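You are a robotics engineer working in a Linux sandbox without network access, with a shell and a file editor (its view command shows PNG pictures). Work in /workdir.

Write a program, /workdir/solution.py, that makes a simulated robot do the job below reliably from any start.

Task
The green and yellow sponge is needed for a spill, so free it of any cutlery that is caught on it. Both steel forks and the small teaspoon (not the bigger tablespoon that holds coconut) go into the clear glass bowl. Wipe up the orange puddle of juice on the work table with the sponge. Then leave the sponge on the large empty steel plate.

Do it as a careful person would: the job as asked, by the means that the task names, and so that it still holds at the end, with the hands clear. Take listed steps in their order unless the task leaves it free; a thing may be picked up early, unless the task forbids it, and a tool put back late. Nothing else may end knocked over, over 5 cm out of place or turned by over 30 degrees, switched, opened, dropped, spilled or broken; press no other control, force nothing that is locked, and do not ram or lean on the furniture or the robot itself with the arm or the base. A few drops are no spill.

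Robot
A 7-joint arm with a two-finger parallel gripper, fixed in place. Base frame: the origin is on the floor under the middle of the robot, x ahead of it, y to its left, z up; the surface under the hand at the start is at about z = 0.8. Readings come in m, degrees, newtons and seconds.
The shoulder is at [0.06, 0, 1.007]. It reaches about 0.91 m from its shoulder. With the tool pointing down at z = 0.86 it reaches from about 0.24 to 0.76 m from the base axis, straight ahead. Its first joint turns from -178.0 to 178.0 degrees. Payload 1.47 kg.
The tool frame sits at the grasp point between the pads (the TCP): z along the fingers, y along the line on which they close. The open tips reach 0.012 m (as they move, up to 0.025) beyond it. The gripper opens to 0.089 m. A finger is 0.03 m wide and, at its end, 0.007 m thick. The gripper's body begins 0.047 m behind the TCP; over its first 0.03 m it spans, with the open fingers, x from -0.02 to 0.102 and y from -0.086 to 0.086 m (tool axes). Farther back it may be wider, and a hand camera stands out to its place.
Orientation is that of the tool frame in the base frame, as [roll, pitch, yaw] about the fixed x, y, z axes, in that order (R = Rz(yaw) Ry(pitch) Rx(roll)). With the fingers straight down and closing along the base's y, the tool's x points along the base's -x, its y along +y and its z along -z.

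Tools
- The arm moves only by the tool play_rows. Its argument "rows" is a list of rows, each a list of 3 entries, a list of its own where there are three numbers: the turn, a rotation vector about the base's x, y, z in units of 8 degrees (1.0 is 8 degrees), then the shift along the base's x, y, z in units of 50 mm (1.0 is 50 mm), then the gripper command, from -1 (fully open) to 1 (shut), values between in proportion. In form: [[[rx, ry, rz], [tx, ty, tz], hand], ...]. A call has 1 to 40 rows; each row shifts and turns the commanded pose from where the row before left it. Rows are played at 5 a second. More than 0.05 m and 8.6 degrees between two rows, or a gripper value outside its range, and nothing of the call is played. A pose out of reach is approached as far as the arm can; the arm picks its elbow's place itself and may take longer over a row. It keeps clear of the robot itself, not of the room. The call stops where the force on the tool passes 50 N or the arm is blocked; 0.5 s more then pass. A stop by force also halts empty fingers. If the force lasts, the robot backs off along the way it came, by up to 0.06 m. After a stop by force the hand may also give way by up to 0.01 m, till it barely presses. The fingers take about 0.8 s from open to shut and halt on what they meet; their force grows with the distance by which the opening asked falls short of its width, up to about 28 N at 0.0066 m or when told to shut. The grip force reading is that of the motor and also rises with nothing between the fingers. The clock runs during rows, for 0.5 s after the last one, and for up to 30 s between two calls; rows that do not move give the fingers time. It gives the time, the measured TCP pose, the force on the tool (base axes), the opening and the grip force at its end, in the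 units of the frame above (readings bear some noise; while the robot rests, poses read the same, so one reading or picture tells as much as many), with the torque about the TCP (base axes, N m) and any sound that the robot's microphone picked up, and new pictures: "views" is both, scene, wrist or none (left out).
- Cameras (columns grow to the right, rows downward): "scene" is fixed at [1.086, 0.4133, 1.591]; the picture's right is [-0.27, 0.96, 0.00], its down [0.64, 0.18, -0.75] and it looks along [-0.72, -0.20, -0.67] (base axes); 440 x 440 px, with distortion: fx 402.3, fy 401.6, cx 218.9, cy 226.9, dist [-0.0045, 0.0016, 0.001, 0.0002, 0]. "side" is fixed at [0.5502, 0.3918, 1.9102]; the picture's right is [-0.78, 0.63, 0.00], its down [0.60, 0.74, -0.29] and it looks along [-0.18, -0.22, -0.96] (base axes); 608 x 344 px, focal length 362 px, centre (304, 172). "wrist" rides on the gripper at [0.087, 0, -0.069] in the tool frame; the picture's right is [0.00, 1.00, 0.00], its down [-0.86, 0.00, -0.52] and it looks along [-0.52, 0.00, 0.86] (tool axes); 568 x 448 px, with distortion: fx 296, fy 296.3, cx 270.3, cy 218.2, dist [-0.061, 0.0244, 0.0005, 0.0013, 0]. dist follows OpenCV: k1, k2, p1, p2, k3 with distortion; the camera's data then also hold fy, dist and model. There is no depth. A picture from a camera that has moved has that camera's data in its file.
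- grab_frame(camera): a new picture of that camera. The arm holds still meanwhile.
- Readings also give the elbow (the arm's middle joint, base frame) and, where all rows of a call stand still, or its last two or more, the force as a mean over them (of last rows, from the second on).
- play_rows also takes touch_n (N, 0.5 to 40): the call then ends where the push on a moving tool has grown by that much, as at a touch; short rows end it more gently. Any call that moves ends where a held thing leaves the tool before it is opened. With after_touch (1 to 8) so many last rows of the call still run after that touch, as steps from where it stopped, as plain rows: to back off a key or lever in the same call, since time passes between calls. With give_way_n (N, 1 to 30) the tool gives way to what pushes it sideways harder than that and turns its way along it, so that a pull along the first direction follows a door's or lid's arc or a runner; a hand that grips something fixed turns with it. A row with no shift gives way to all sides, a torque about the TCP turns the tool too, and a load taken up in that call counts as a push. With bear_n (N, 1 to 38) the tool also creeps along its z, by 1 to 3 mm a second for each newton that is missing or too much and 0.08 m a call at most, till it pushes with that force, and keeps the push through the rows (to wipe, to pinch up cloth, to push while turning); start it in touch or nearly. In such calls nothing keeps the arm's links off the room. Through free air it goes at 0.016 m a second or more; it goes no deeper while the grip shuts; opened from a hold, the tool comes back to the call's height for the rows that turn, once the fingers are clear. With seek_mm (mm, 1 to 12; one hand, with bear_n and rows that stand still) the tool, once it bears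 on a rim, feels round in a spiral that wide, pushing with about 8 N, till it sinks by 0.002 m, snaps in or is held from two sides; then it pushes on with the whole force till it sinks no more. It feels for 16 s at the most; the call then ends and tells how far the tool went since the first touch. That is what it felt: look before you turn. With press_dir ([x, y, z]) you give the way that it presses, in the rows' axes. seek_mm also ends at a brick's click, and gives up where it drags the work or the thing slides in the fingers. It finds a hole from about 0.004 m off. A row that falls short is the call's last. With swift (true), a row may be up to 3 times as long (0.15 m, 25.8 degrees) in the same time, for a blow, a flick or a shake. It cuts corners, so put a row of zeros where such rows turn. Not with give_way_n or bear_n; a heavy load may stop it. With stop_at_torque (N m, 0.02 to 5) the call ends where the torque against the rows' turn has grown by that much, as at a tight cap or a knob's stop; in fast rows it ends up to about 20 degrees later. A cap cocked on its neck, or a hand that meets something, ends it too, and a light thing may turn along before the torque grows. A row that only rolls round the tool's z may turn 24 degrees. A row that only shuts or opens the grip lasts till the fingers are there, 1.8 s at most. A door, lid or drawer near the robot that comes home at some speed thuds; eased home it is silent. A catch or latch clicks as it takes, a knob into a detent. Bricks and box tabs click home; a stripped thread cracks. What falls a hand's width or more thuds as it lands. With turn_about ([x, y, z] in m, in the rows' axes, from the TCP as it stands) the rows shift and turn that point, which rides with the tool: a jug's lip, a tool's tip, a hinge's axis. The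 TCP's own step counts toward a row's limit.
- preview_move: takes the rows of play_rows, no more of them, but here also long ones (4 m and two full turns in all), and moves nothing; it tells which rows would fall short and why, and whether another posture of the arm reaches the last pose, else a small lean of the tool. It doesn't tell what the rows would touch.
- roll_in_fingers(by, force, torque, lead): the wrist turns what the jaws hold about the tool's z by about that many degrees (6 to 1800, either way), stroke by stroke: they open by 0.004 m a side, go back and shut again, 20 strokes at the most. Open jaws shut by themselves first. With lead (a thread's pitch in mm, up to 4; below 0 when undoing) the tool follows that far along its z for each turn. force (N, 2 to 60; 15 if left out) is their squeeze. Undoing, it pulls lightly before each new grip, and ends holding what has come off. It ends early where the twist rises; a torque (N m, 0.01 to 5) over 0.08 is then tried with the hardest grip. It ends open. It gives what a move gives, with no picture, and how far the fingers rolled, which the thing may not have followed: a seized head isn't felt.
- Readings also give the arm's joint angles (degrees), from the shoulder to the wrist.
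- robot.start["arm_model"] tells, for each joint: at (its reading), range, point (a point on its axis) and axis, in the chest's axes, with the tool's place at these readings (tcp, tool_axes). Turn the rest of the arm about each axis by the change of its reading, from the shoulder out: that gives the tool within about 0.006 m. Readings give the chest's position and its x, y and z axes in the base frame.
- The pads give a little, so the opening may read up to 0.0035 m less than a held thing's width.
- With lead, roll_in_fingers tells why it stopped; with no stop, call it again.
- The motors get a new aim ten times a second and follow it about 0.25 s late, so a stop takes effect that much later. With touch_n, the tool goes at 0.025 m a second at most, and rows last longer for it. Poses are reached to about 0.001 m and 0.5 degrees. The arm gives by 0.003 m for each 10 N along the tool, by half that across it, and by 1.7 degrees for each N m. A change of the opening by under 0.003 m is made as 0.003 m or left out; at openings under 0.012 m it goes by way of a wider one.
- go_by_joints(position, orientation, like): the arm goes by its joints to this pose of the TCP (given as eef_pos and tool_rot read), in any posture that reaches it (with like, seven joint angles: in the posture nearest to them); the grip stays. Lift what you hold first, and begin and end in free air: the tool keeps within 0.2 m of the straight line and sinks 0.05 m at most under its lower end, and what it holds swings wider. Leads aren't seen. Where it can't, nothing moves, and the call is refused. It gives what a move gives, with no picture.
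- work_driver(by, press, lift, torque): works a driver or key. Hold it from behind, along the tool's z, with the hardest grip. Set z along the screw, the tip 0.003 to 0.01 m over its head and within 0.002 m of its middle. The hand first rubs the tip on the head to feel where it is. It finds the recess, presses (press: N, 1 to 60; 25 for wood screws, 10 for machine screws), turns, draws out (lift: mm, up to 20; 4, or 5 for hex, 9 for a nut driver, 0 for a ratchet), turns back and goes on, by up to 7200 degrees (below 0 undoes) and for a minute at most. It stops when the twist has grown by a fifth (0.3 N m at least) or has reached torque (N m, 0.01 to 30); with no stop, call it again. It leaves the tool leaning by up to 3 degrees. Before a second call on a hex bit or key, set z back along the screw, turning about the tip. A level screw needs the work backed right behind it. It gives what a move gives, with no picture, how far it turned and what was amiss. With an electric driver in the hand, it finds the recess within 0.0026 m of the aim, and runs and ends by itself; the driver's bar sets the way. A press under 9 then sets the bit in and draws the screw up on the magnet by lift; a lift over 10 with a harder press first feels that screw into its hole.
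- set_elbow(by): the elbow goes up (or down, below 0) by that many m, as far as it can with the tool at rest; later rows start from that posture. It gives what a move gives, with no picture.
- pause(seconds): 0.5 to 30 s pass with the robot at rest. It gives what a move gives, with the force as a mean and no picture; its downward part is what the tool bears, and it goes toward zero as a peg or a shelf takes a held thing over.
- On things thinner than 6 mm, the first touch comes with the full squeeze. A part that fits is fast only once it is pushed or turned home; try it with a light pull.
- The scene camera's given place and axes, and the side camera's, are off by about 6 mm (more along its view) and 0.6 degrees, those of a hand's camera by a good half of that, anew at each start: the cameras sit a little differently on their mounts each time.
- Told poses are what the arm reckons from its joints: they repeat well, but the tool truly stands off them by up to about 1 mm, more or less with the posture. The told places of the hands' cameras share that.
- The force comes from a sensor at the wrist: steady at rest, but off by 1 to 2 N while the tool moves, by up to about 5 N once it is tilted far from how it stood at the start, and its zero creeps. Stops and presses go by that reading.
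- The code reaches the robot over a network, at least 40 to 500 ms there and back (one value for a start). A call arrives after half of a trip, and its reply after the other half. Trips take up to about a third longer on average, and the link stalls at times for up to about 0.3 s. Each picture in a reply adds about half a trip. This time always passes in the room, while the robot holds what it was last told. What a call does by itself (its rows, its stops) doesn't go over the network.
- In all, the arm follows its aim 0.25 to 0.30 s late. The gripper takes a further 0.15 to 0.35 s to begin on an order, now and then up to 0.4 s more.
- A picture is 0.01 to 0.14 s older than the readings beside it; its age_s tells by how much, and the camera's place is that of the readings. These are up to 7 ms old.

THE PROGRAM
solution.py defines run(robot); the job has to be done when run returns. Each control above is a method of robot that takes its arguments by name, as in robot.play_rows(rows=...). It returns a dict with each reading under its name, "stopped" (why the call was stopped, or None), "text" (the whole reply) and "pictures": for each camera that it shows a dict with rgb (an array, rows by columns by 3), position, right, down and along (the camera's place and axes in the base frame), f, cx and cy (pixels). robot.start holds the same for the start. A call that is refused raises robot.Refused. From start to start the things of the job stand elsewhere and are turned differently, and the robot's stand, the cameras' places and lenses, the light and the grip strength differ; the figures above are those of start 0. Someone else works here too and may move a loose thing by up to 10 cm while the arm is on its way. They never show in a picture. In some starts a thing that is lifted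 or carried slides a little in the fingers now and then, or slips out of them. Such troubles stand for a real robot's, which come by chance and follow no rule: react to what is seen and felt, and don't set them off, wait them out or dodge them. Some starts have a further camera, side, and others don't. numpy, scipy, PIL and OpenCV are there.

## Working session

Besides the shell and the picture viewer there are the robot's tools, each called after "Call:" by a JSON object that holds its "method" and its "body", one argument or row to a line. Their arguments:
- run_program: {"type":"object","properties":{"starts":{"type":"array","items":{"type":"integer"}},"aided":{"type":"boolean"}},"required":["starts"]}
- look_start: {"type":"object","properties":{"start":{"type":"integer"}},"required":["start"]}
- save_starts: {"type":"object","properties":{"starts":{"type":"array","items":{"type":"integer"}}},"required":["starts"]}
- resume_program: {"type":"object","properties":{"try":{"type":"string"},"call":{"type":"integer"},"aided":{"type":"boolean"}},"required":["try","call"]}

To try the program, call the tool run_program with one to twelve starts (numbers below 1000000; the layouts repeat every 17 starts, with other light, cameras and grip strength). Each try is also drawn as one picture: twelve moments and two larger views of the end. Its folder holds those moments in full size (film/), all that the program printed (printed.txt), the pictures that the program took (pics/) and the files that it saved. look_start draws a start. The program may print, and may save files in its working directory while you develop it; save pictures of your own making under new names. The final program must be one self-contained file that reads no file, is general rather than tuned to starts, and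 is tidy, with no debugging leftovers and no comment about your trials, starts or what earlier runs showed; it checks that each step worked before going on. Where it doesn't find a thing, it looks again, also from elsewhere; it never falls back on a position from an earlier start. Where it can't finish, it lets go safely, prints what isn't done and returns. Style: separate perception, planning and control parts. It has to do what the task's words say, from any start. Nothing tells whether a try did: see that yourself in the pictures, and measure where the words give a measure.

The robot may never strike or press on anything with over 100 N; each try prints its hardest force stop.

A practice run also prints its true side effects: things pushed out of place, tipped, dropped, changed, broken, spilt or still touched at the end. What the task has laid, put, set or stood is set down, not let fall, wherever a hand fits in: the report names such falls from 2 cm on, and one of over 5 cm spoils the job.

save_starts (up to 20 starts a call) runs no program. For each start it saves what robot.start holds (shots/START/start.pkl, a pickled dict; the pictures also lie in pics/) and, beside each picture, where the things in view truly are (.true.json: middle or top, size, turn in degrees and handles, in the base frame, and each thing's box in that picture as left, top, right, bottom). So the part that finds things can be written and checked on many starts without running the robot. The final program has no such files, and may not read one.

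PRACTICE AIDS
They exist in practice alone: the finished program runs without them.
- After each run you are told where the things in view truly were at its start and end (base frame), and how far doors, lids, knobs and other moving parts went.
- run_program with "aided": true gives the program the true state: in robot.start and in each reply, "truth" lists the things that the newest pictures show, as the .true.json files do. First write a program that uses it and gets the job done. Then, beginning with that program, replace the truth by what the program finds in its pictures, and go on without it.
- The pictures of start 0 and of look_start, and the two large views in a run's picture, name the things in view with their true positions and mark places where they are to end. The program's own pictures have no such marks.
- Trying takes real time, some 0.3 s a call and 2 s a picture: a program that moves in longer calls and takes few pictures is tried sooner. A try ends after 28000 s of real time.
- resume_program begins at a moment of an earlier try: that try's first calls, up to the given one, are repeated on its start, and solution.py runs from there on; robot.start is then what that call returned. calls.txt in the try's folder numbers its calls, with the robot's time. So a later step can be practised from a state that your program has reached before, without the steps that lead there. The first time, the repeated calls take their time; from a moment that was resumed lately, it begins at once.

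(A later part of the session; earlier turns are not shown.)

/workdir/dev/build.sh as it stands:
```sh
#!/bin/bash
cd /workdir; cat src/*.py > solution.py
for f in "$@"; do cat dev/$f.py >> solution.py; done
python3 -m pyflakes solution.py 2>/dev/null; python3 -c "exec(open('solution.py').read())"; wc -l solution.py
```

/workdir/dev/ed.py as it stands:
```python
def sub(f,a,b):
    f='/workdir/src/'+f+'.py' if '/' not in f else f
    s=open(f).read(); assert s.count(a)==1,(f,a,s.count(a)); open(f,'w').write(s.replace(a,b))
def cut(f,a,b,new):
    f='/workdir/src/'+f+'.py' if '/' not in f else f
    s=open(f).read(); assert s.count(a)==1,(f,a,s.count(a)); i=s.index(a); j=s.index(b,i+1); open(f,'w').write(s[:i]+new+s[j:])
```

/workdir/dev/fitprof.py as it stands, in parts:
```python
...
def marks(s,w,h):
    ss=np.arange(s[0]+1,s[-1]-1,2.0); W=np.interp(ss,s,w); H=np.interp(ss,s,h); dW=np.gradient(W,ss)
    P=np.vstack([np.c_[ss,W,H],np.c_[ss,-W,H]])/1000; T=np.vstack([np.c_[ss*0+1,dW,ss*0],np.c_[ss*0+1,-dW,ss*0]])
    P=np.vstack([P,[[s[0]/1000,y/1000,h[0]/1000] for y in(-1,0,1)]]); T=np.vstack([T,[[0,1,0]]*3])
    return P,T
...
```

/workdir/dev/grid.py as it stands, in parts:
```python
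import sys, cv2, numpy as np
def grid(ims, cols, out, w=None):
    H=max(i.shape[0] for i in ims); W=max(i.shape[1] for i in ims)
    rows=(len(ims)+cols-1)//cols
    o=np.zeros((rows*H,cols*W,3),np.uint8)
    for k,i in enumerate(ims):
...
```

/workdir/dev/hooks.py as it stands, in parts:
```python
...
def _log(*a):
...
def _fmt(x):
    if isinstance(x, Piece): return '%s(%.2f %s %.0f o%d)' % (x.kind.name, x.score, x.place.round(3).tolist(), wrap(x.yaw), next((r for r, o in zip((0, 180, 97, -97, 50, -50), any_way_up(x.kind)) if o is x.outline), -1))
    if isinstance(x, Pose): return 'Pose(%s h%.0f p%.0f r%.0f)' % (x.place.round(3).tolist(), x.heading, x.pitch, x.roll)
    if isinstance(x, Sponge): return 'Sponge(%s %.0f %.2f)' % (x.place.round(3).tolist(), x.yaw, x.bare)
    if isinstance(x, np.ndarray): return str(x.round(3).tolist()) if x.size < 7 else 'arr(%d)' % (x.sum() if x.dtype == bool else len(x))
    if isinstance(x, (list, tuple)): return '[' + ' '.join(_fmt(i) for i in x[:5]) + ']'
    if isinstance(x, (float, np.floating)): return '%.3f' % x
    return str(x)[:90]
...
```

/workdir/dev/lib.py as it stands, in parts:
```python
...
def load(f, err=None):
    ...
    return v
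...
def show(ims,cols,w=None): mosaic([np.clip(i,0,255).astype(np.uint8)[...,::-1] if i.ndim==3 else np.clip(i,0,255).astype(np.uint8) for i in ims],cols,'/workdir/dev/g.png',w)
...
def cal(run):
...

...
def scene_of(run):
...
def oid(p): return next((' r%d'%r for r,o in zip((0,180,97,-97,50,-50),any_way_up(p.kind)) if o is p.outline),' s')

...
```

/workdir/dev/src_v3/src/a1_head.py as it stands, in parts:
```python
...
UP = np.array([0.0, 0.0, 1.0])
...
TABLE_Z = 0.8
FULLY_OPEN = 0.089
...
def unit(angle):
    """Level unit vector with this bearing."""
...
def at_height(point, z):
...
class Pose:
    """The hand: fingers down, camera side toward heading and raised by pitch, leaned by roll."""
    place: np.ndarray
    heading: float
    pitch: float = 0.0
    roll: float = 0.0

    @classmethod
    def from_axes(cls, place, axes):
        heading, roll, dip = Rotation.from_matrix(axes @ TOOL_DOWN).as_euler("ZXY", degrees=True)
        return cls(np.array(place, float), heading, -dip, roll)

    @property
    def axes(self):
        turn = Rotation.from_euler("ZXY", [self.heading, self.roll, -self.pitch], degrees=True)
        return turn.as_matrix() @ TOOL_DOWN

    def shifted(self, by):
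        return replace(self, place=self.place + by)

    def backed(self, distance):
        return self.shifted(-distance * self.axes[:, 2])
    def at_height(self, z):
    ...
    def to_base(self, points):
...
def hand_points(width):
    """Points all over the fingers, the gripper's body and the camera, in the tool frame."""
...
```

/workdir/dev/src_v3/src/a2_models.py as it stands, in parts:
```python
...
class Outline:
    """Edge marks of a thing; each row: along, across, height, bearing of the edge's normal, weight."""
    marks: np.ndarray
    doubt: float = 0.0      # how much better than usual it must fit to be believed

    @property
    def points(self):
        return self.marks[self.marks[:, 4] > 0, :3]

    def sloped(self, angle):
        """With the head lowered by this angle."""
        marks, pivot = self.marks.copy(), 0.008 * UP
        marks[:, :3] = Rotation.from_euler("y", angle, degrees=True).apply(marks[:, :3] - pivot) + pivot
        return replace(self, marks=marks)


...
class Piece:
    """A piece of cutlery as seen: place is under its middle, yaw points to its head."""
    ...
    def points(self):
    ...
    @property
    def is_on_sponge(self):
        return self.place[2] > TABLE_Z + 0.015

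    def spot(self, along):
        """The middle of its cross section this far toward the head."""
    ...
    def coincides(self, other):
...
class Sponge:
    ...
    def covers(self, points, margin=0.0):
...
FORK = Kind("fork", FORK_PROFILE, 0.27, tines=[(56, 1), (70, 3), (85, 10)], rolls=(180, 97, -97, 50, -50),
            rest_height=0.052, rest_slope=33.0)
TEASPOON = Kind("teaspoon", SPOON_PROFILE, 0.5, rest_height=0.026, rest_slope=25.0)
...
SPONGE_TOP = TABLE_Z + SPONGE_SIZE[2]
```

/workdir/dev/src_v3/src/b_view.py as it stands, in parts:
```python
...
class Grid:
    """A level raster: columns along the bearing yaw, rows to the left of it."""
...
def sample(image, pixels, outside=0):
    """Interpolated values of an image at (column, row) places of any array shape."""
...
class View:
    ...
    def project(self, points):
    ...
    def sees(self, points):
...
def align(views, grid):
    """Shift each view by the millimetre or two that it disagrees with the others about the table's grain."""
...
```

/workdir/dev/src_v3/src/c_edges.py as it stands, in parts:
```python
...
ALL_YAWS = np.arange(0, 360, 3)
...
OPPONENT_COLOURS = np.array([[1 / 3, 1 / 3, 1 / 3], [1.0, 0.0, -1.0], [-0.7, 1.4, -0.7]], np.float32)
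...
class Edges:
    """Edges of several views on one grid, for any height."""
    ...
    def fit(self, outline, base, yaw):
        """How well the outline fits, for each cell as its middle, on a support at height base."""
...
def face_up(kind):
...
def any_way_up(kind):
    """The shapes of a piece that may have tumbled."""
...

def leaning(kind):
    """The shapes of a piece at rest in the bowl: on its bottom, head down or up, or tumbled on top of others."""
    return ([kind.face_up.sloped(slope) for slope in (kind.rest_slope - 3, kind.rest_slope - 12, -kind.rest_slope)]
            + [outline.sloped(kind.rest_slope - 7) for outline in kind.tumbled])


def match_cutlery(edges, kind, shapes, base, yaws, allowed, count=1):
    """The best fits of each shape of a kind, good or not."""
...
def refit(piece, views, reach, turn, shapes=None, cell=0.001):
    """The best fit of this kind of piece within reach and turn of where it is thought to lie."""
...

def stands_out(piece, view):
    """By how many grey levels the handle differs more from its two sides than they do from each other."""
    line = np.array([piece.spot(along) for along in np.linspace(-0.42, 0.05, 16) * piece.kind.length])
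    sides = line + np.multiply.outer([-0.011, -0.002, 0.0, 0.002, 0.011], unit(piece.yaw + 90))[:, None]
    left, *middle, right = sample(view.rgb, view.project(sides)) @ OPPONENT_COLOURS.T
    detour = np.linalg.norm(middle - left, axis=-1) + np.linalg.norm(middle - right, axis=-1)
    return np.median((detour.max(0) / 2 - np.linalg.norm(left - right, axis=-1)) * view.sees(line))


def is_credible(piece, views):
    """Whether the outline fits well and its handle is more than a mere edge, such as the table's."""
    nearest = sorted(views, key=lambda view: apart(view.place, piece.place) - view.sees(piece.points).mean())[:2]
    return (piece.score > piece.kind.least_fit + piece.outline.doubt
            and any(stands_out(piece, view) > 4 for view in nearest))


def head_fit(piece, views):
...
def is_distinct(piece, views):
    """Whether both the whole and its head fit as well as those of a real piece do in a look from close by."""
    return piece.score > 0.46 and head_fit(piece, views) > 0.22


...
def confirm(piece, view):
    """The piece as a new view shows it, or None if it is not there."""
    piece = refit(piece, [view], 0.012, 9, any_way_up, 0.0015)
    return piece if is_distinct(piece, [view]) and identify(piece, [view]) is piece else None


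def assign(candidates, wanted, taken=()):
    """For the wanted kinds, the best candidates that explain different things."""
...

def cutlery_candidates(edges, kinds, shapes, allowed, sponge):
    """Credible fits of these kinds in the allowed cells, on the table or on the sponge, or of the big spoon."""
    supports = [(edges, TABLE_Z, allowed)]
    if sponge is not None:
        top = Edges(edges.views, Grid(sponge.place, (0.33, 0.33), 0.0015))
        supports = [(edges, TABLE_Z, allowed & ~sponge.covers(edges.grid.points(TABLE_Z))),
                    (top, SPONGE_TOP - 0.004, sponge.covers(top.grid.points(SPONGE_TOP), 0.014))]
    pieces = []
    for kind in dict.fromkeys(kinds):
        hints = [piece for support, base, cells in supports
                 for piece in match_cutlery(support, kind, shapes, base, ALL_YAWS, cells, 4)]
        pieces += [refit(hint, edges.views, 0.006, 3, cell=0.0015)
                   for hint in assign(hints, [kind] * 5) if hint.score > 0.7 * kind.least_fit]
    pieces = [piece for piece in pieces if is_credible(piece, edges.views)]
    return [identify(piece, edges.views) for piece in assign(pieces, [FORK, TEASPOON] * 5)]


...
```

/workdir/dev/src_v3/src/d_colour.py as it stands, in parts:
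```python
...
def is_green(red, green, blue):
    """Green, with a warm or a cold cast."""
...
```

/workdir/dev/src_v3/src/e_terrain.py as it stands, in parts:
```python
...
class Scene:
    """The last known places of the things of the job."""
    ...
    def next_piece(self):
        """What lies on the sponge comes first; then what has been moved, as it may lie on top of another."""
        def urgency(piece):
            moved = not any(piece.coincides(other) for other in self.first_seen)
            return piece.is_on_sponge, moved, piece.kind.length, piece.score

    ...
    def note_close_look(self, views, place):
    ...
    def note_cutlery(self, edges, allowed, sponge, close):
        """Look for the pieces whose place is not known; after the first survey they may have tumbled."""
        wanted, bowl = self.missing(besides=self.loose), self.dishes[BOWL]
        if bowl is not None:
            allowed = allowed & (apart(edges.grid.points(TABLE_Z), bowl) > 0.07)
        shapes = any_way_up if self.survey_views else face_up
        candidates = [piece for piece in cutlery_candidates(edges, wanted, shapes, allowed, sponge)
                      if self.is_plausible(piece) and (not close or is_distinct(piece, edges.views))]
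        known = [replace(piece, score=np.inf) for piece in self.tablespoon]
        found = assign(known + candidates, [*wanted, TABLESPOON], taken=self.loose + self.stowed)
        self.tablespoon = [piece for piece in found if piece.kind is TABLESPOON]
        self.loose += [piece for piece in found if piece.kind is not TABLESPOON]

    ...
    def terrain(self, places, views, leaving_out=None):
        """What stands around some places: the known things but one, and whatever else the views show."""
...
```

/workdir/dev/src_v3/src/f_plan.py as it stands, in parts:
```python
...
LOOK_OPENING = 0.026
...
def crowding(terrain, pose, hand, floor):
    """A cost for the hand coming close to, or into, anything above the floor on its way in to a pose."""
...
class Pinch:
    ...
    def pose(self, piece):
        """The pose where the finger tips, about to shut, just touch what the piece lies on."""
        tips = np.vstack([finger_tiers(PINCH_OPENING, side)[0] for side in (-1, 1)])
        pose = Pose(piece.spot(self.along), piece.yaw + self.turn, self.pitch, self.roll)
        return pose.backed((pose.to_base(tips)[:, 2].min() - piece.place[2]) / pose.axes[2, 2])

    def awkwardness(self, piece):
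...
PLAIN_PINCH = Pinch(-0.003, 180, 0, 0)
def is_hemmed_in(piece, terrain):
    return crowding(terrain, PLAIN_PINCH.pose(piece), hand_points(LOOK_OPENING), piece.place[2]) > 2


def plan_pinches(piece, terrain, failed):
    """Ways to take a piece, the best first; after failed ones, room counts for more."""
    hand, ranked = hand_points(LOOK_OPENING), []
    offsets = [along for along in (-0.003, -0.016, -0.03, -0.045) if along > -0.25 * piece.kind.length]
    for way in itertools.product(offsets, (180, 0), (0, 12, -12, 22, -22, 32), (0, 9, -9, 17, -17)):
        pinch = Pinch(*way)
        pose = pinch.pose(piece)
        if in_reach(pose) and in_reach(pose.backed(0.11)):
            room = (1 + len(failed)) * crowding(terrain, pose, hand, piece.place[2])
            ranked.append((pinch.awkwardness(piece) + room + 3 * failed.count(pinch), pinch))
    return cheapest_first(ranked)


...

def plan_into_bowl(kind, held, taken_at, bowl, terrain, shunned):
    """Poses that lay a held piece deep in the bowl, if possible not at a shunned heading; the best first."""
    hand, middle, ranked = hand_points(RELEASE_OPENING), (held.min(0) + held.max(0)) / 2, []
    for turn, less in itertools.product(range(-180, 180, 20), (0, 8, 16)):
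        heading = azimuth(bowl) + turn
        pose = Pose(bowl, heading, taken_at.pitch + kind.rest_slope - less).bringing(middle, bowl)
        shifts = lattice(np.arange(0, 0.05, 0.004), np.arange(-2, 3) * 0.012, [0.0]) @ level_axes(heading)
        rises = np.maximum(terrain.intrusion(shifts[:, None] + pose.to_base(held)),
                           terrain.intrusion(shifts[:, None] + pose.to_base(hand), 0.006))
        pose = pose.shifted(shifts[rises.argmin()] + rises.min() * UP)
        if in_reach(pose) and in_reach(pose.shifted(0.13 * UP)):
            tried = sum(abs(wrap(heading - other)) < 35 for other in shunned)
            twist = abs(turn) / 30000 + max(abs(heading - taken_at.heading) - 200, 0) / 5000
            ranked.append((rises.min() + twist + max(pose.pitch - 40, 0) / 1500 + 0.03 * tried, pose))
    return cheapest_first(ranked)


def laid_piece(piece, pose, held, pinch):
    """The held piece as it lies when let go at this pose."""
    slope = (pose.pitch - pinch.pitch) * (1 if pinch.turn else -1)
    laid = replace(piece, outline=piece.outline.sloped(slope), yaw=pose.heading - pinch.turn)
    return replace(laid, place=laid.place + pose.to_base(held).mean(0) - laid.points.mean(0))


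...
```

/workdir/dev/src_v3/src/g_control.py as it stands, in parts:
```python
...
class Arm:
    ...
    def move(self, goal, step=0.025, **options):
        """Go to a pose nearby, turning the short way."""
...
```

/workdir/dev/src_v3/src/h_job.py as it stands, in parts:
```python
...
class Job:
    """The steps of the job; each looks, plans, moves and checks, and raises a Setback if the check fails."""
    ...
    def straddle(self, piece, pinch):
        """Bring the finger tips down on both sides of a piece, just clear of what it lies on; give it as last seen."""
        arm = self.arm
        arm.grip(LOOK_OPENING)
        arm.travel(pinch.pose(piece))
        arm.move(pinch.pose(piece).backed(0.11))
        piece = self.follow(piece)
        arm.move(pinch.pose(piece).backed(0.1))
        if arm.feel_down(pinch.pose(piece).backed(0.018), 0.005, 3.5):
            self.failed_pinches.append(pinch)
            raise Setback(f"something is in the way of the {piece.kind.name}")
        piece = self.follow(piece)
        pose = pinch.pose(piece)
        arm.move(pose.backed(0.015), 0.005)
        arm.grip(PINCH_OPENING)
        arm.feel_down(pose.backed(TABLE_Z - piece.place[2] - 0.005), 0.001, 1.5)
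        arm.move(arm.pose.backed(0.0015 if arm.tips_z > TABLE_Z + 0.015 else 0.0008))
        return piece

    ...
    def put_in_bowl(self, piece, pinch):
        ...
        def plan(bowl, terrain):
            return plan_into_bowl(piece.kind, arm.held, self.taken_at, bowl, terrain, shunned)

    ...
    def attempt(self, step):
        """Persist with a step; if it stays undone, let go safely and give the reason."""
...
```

```bash
cd /workdir; cat > /tmp/e.py <<'E'
exec(open('/workdir/dev/ed.py').read())
sub('a2_models','''    doubt: float = 0.0      # how much better than usual it must fit to be believed
''','''    doubt: float = 0.0      # how much better than usual it must fit to be believed
    slope: float = 0.0
''')
sub('a2_models','''        return replace(self, marks=marks)
''','''        return replace(self, marks=marks, slope=self.slope + angle)

    def propped(self, angle):
        """Sloped by this angle, with only the lower end on the ground."""
        sloped = self.sloped(angle)
        sloped.marks[:, 2] += self.points[:, 2].min() - sloped.points[:, 2].min()
        return replace(sloped, doubt=self.doubt + 0.08)
''')
sub('a2_models','''    def is_on_sponge(self):
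        return self.place[2] > TABLE_Z + 0.015
''','''    def is_raised(self):
        return self.spot(0.0)[2] > TABLE_Z + 0.019
''')
sub('a2_models','''    @property
    def evidence(self):''','''    def bed(self, along):
        """The height of what it lies on; for a propped piece, of what it might lie on this far toward the head."""
        return max(self.place[2], self.spot(along)[2] - 0.014)

    @property
    def evidence(self):''')
sub('c_edges','''def leaning(kind):''','''def propped(kind):
    """The shapes of a piece that has fallen with one end onto something, such as the sponge."""
    return [outline.propped(slope) for outline in any_way_up(kind)[:2] for slope in (-14, 11, 18, 25)]


def leaning(kind):''')
sub('c_edges','refit(piece, [view], 0.012, 9, any_way_up, 0.0015)','refit(piece, [view], 0.012, 9, None if piece.outline.slope else any_way_up, 0.0015)')
cut('c_edges','def cutlery_candidates','    pieces = [piece for piece in pieces if is_credible','''def cutlery_candidates(edges, kinds, shapes, allowed, sponge, close):
    """Credible fits of these kinds, or of the big spoon: on the table, on the sponge or, if seen close, propped."""
    searches = [(edges, shapes, TABLE_Z, allowed)]
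    if sponge is not None:
        top = Edges(edges.views, Grid(sponge.place, (0.33, 0.33), 0.0015))
        searches = [(edges, shapes, TABLE_Z, allowed & ~sponge.covers(edges.grid.points(TABLE_Z))),
                    (top, shapes, SPONGE_TOP - 0.004, sponge.covers(top.grid.points(SPONGE_TOP), 0.014))]
    if close:
        searches.append((edges, propped, TABLE_Z, allowed))
    pieces = []
    for kind in dict.fromkeys(kinds):
        hints = [piece for source, outlines, base, cells in searches
                 for piece in match_cutlery(source, kind, outlines, base, ALL_YAWS, cells, 4)]
        pieces += [refit(hint, edges.views, 0.006, 3, cell=0.0015)
                   for hint in assign(hints, [kind] * 5) if hint.score > 0.7 * kind.least_fit]
''')
sub('e_terrain','cutlery_candidates(edges, wanted, shapes, allowed, sponge)','cutlery_candidates(edges, wanted, shapes, allowed, sponge, close)')
sub('e_terrain','piece.is_on_sponge','piece.is_raised')
sub('f_plan','piece.is_on_sponge','piece.is_raised')
sub('h_job','piece.is_on_sponge','piece.is_raised')
sub('f_plan','''        pose = Pose(piece.spot(self.along), piece.yaw + self.turn, self.pitch, self.roll)
        return pose.backed((pose.to_base(tips)[:, 2].min() - piece.place[2]) / pose.axes[2, 2])
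''','''        pitch = self.pitch + self.side * piece.outline.slope
        pose = Pose(piece.spot(self.along), piece.yaw + self.turn, pitch, self.roll)
        return pose.backed((pose.to_base(tips)[:, 2].min() - piece.bed(self.along)) / pose.axes[2, 2])
''')
sub('f_plan','''    roll: float

    def pose(self, piece):''','''    roll: float

    @property
    def side(self):
        """1 if the camera is on the side of the handle, -1 if on that of the head."""
        return 1 if self.turn else -1

    def pose(self, piece):''')
sub('f_plan','crowding(terrain, PLAIN_PINCH.pose(piece), hand_points(LOOK_OPENING), piece.place[2]) > 2','crowding(terrain, PLAIN_PINCH.pose(piece), hand_points(LOOK_OPENING), piece.bed(0.0)) > 2')
sub('f_plan','crowding(terrain, pose, hand, piece.place[2])','crowding(terrain, pose, hand, piece.bed(pinch.along))')
sub('f_plan','def plan_into_bowl(kind, held, taken_at, bowl, terrain, shunned):','def plan_into_bowl(kind, held, pinch, taken_at, bowl, terrain, shunned):')
sub('f_plan','taken_at.pitch + kind.rest_slope - less','pinch.pitch + kind.rest_slope - less')
sub('f_plan','slope = (pose.pitch - pinch.pitch) * (1 if pinch.turn else -1)','slope = pinch.side * (pose.pitch - pinch.pose(piece).pitch)')
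sub('h_job','plan_into_bowl(piece.kind, arm.held, self.taken_at,','plan_into_bowl(piece.kind, arm.held, pinch, self.taken_at,')
sub('h_job','pose.backed(TABLE_Z - piece.place[2] - 0.005)','pose.backed(TABLE_Z - piece.bed(pinch.along) - 0.005)')
E
python3 /tmp/e.py
cat > dev/t66.py <<'E'
exec(open('/workdir/dev/lib.py').read())
for k in (FORK,TEASPOON):
    for o in any_way_up(k)+propped(k):
        p=Piece(k,o,np.array([0,0,0.8]),0,1); print(k.name,oid(p),o.slope,[round((p.spot(a)[2]-0.8)*1000) for a in (0,-0.003,-0.016,-0.03)],p.is_raised)
run='runs/031_start40009'
fs=sorted(glob.glob(run+'/p*_*.pkl'))
L=lambda n: load([f for f in fs if '/p%03d_'%n in f][0],cal(run))
for pair in ((12,13),(17,18),(22,23),(30,31),(41,42)):
    S=scene_of(run); S.first_seen=list(S.loose); t=time.process_time()
    S.note_close_look([L(n) for n in pair],np.array([0.39,-0.02,0.9]))
    print(pair,'%.1f s'%(time.process_time()-t),[(p.kind.name,p.outline.slope,round(p.score,2),p.place.round(3).tolist(),round(p.yaw)) for p in S.loose])
    if pair[0]==12:
        p=S.next_piece(); c=confirm(p,L(14)); print('confirm',c and (c.score,head_fit(c,[L(14)])))
        T=S.terrain([p.place],S.survey_views,p); print(is_hemmed_in(p,T),plan_pinches(p,T,[])[:3])
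E
python3 dev/t66.py
```

```text
fork  r0 0.0 [10, 10, 9, 7] False
fork  r180 0.0 [2, 2, 2, 3] False
fork  r97 0.0 [11, 11, 10, 9] False
fork  r-97 0.0 [11, 11, 10, 9] False
fork  r50 0.0 [15, 14, 13, 11] False
fork  r-50 0.0 [15, 14, 13, 11] False
fork  s -14.0 [33, 33, 28, 22] True
fork  s 11.0 [22, 22, 23, 24] True
fork  s 18.0 [30, 31, 33, 36] True
fork  s 25.0 [38, 39, 43, 48] True
fork  s -14.0 [26, 25, 22, 19] True
fork  s 11.0 [14, 14, 17, 20] False
fork  s 18.0 [24, 25, 30, 34] True
fork  s 25.0 [34, 36, 43, 48] True
teaspoon  r0 0.0 [6, 6, 5, 4] False
teaspoon  r180 0.0 [2, 2, 2, 3] False
teaspoon  s -14.0 [22, 21, 17, 11] True
teaspoon  s 11.0 [19, 19, 21, 22] False
teaspoon  s 18.0 [26, 28, 30, 33] True
teaspoon  s 25.0 [34, 35, 39, 45] True
teaspoon  s -14.0 [17, 17, 14, 12] False
teaspoon  s 11.0 [5, 7, 10, 13] False
teaspoon  s 18.0 [13, 14, 20, 24] False
teaspoon  s 25.0 [20, 22, 29, 37] True
(12, 13) 28.2 s [('fork', 0.0, 0.59, [0.695, -0.027, 0.8], 160), ('fork', 25.0, 0.69, [0.394, -0.047, 0.8], 302), ('teaspoon', 0.0, 0.66, [0.361, -0.027, 0.828], 264)]
confirm (0.6638505458831787, 0.2525117099285126)
True [Pinch(along=-0.03, turn=180, pitch=0, roll=0), Pinch(along=-0.03, turn=180, pitch=12, roll=0), Pinch(along=-0.045, turn=180, pitch=0, roll=0)]
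(17, 18) 25.2 s [('fork', 0.0, 0.59, [0.695, -0.027, 0.8], 160), ('fork', 18.0, 0.67, [0.394, -0.05, 0.8], 306), ('teaspoon', 0.0, 0.58, [0.367, -0.029, 0.828], 272)]
(22, 23) 26.7 s [('fork', 0.0, 0.59, [0.695, -0.027, 0.8], 160), ('fork', 25.0, 0.64, [0.401, -0.047, 0.8], 297)]
(30, 31) 28.3 s [('fork', 0.0, 0.59, [0.695, -0.027, 0.8], 160)]
(41, 42) 26.0 s [('fork', 0.0, 0.59, [0.695, -0.027, 0.8], 160), ('fork', 25.0, 0.64, [0.401, -0.047, 0.8], 297)]
```

```bash
cd /workdir; cat > dev/t67.py <<'E'
exec(open('/workdir/dev/lib.py').read())
run='runs/031_start40009'
fs=sorted(glob.glob(run+'/p*_*.pkl'))
L=lambda n: load([f for f in fs if '/p%03d_'%n in f][0],cal(run))
ims=[]
for pair,pl_,yaw in (((12,13),(0.394,-0.047),302),((30,31),(0.401,-0.047),297)):
    vs=[L(n) for n in pair]; align(vs,Grid((0.38,-0.02,0.8),(0.58,0.58),0.0015))
    best=None
    for s in (18,20,22,24,26):
        row=[]
        for lift in (-0.004,0,0.004,0.008):
            q=refit(Piece(FORK,FORK.face_up.propped(s),np.array([*pl_,0.8+lift]),yaw,1),vs,0.006,3)
            row.append('%.2f/%.2f'%(q.score,head_fit(q,vs)))
            if best is None or q.score>best.score: best=q
        print(pair,s,row)
    for v in vs:
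        c=v.project(best.place+0.03*UP).astype(int); k=5
        im=cv2.resize(v.rgb[max(c[1]-100,0):c[1]+100,c[0]-100:c[0]+100],None,fx=k,fy=k,interpolation=cv2.INTER_CUBIC)
        for u in (v.project(best.points)-(c[0]-100,max(c[1]-100,0))+0.5)*k: cv2.circle(im,tuple(u.astype(int)),3,(255,0,0),-1)
        ims.append(im)
show(ims,2,1500)
E
python3 dev/t67.py
```

```text
(12, 13) 18 ['0.55/0.31', '0.68/0.36', '0.73/0.33', '0.73/0.34']
(12, 13) 20 ['0.62/0.31', '0.73/0.36', '0.76/0.31', '0.74/0.33']
(12, 13) 22 ['0.68/0.22', '0.75/0.36', '0.75/0.31', '0.70/0.33']
(12, 13) 24 ['0.75/0.26', '0.75/0.31', '0.69/0.29', '0.63/0.30']
(12, 13) 26 ['0.72/0.25', '0.69/0.24', '0.61/0.30', '0.54/0.28']
(30, 31) 18 ['0.65/0.16', '0.70/0.29', '0.69/0.25', '0.71/0.25']
(30, 31) 20 ['0.66/0.14', '0.74/0.28', '0.72/0.36', '0.71/0.25']
(30, 31) 22 ['0.70/0.19', '0.75/0.29', '0.72/0.36', '0.64/0.26']
(30, 31) 24 ['0.67/0.17', '0.66/0.25', '0.63/0.26', '0.54/0.33']
(30, 31) 26 ['0.60/0.09', '0.65/0.22', '0.52/0.23', '0.45/0.20']
```

View /workdir/dev/g.png

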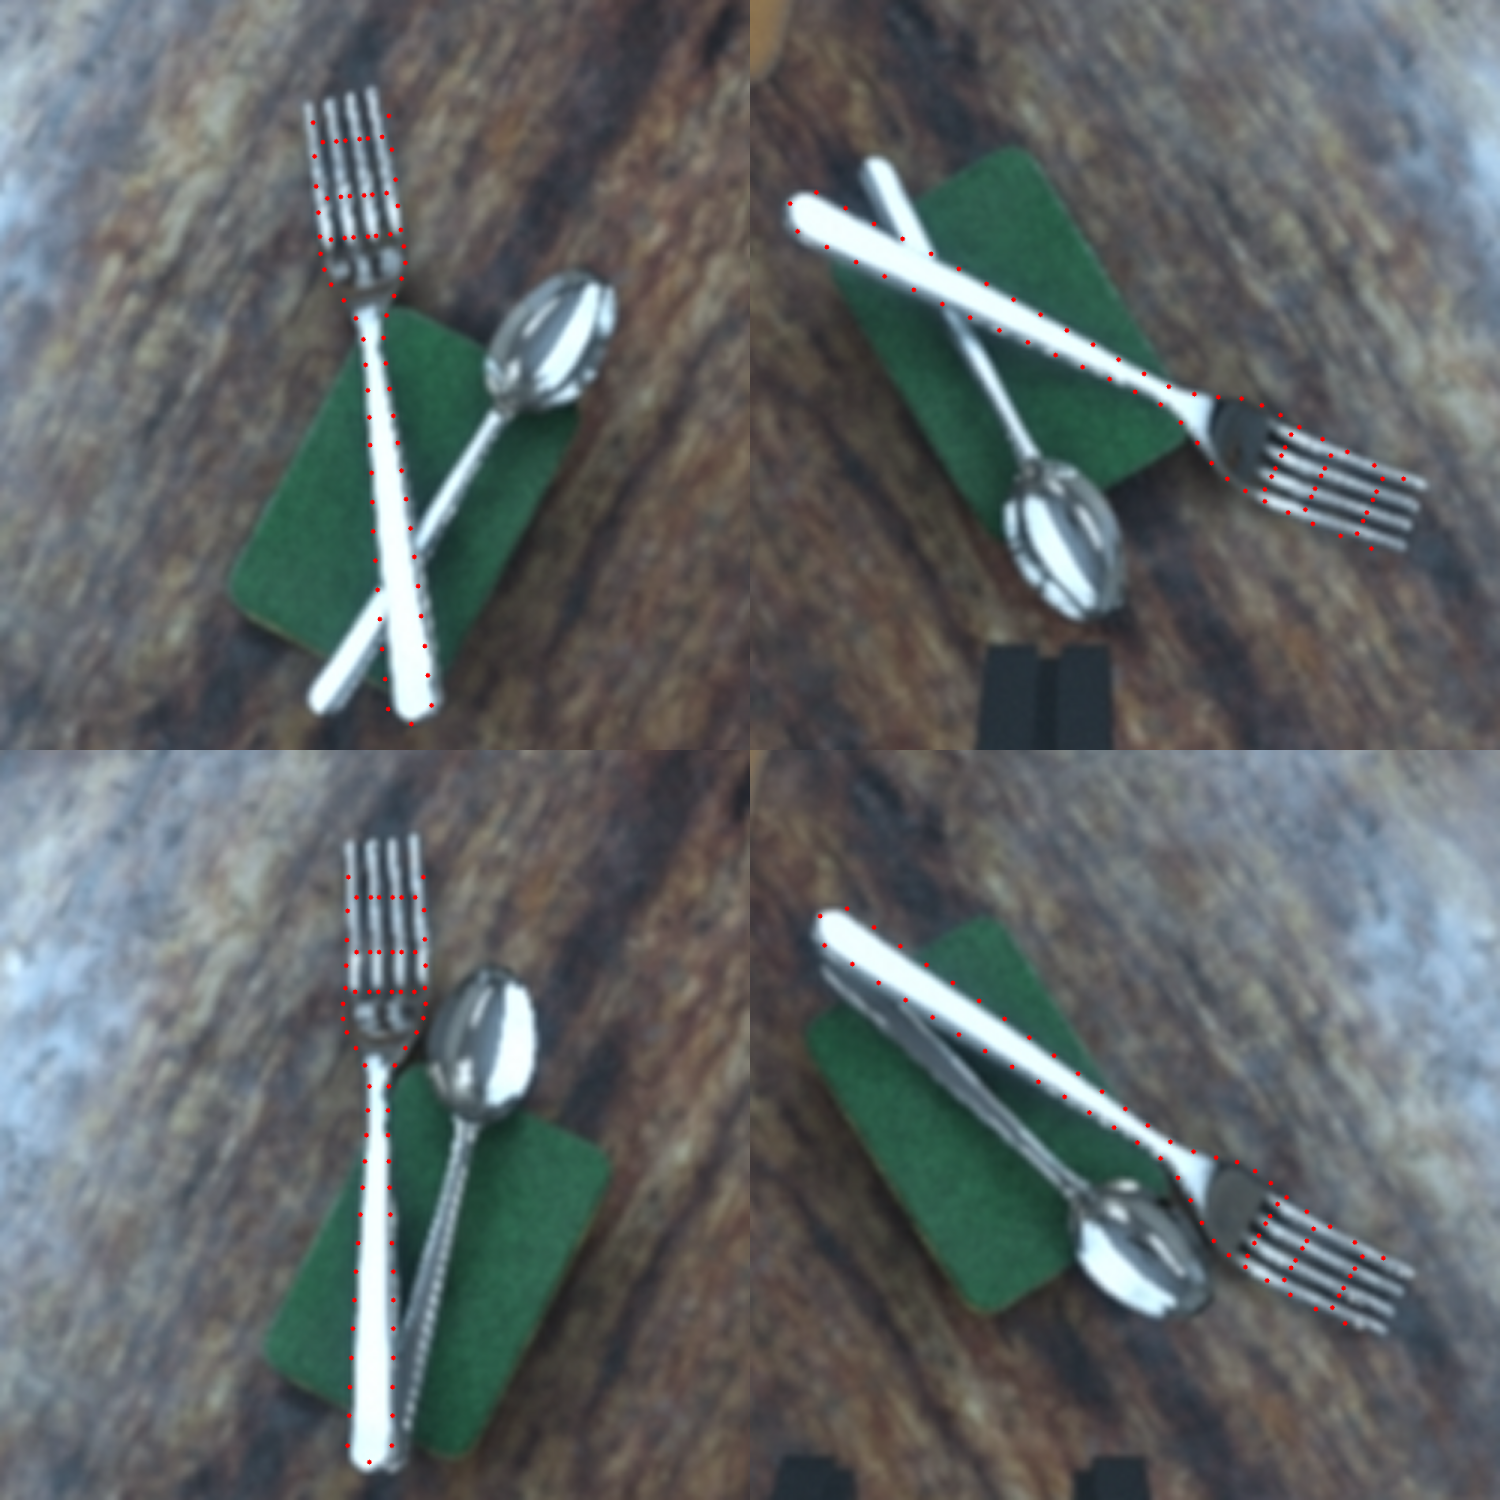

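```bash
cd /workdir; cat > /tmp/e.py <<'E'
exec(open('/workdir/dev/ed.py').read())
sub('a2_models','''        return replace(sloped, doubt=self.doubt + 0.08)
''','''        return sloped
''')
sub('c_edges','''    return [outline.propped(slope) for outline in any_way_up(kind)[:2] for slope in (-14, 11, 18, 25)]
''','''    return [replace(outline.propped(slope), doubt=outline.doubt + 0.08)
            for outline in any_way_up(kind)[:2] for slope in (-14, 11, 18, 25)]
''')
cut('c_edges','def stands_out','def is_credible','''def sharpen(hint, views):
    """The best fit near a rough one; for a propped piece also in its slope."""
    outlines = [hint.outline.propped(angle) for angle in ((-2.5, 0, 2.5) if hint.outline.slope else [0])]
    return refit(hint, views, 0.006, 3, lambda kind: outlines, 0.0015)


def along_handle(piece, view):
    """The colours on five lines along the handle, the outer ones beside it, and where the view shows them."""
    line = np.array([piece.spot(along) for along in np.linspace(-0.42, 0.05, 16) * piece.kind.length])
    lines = line + np.multiply.outer([-0.011, -0.002, 0.0, 0.002, 0.011], unit(piece.yaw + 90))[:, None]
    return sample(view.rgb, view.project(lines)), view.sees(line)


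def stands_out(piece, view):
    """By how many grey levels the handle differs more from its two sides than they do from each other."""
    colours, seen = along_handle(piece, view)
    left, *middle, right = colours @ OPPONENT_COLOURS.T
    detour = np.linalg.norm(middle - left, axis=-1) + np.linalg.norm(middle - right, axis=-1)
    return np.median((detour.max(0) / 2 - np.linalg.norm(left - right, axis=-1)) * seen)


def crosses_sponge(piece, views):
    """Whether the handle shows as a streak across the sponge's green, which bears out even a poor fit."""
    greens = [is_green(*np.moveaxis(along_handle(piece, view)[0], -1, 0)) for view in views]
    return piece.score > 0.3 and any((left & right).sum() > 3 and not middle.any() for left, _, middle, _, right in greens)


''')
sub('c_edges','''    return (piece.score > piece.kind.least_fit + piece.outline.doubt
            and any(stands_out(piece, view) > 4 for view in nearest))
''','''    return crosses_sponge(piece, nearest) or (piece.score > piece.kind.least_fit + piece.outline.doubt
                                              and any(stands_out(piece, view) > 4 for view in nearest))
''')
sub('c_edges','''    return piece.score > 0.46 and head_fit(piece, views) > 0.22
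''','''    return crosses_sponge(piece, views) or piece.score > 0.46 and head_fit(piece, views) > 0.22
''')
sub('c_edges','''        pieces += [refit(hint, edges.views, 0.006, 3, cell=0.0015)
                   for hint in assign(hints, [kind] * 5) if hint.score > 0.7 * kind.least_fit]
''','''        pieces += [sharpen(hint, edges.views) for hint in assign(hints, [kind] * 5) if hint.score > 0.7 * kind.least_fit]
''')
E
python3 /tmp/e.py; sed -i '2,4d' dev/t66.py; python3 dev/t66.py
cat > dev/twist.py <<'E'

import os as _os, random as _rnd
_rnd.seed(_os.urandom(8))
_T = dict(n={})
_pu = Job.pick_up
def _pu2(self, known):
    piece, pinch = _pu(self, known); a = self.arm
    k = piece.kind.name
    if piece.is_raised and _T['n'].get(k, 0) < 1 + (k == 'teaspoon' and _rnd.random() < 0.3):
        _T['n'][k] = _T['n'].get(k, 0) + 1
        p = a.pose; s = self.scene.sponge
        mid = at_height((p.place + s.place) / 2, p.place[2]) if s else p.place
        q = Pose(mid + np.array([_rnd.uniform(-0.03, 0.03), _rnd.uniform(-0.03, 0.03), _rnd.uniform(-0.005, 0.03)]), p.heading + _rnd.uniform(-60, 60), p.pitch + _rnd.uniform(-15, 15), p.roll)
        a.move(q)
        w = 1 - 2 * min(a.reading['width'] + 0.02, FULLY_OPEN) / FULLY_OPEN
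        self.robot.play_rows(rows=[[[0, 0, 0], [0, 0, 0], w]] * 5)
        a.reading = self.robot.play_rows(rows=[[[0, 0, 0], [0, 0, 0], a.finger_command]] * 5)
        _log('DEV SLIP', _fmt(a.pose))
        a.move(a.pose)
    return piece, pinch
Job.pick_up = _pu2
_nx = Scene.next_piece
class _Done(BaseException): pass
def _nx2(self):
    if len(self.stowed) == 2 and any(self.loose[0].coincides(o) for o in self.first_seen) and not self.loose[0].is_raised: raise _Done
    return _nx(self)
Scene.next_piece = _nx2
Job.SURVEYS = 2
def run(robot):
    job = Job(robot)
    try: print(job.attempt(job.stow_cutlery))
    except _Done: print('two done')
    except Exception: _log(_tb.format_exc()); print(_tb.format_exc()[-700:])
E
sed -i "s/if o is x.outline), -1))/if o is x.outline), -1)) + ('s%.0f d%.2f' % (x.outline.slope, x.outline.doubt))/" dev/hooks.py
dev/build.sh hooks twist
```

```text
(12, 13) 27.3 s [('fork', 0.0, 0.59, [0.695, -0.027, 0.8], 160), ('fork', 22.5, 0.7, [0.395, -0.048, 0.8], 302), ('teaspoon', 0.0, 0.66, [0.361, -0.027, 0.828], 264)]
confirm (0.6508339047431946, 0.3298931419849396)
True [Pinch(along=-0.03, turn=180, pitch=0, roll=17), Pinch(along=-0.045, turn=180, pitch=0, roll=17), Pinch(along=-0.03, turn=180, pitch=0, roll=0)]
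(17, 18) 26.0 s [('fork', 0.0, 0.59, [0.695, -0.027, 0.8], 160), ('fork', 20.5, 0.75, [0.394, -0.049, 0.8], 306), ('teaspoon', 0.0, 0.58, [0.367, -0.029, 0.828], 272)]
(22, 23) 23.1 s [('fork', 0.0, 0.59, [0.695, -0.027, 0.8], 160), ('fork', 22.5, 0.66, [0.402, -0.048, 0.8], 296)]
(30, 31) 23.8 s [('fork', 0.0, 0.59, [0.695, -0.027, 0.8], 160), ('fork', 22.5, 0.66, [0.403, -0.05, 0.8], 296), ('teaspoon', 25.0, 0.38, [0.377, -0.039, 0.8], 285)]
(41, 42) 20.7 s [('fork', 0.0, 0.59, [0.695, -0.027, 0.8], 160), ('fork', 22.5, 0.65, [0.402, -0.048, 0.8], 296)]
1959 solution.py
```

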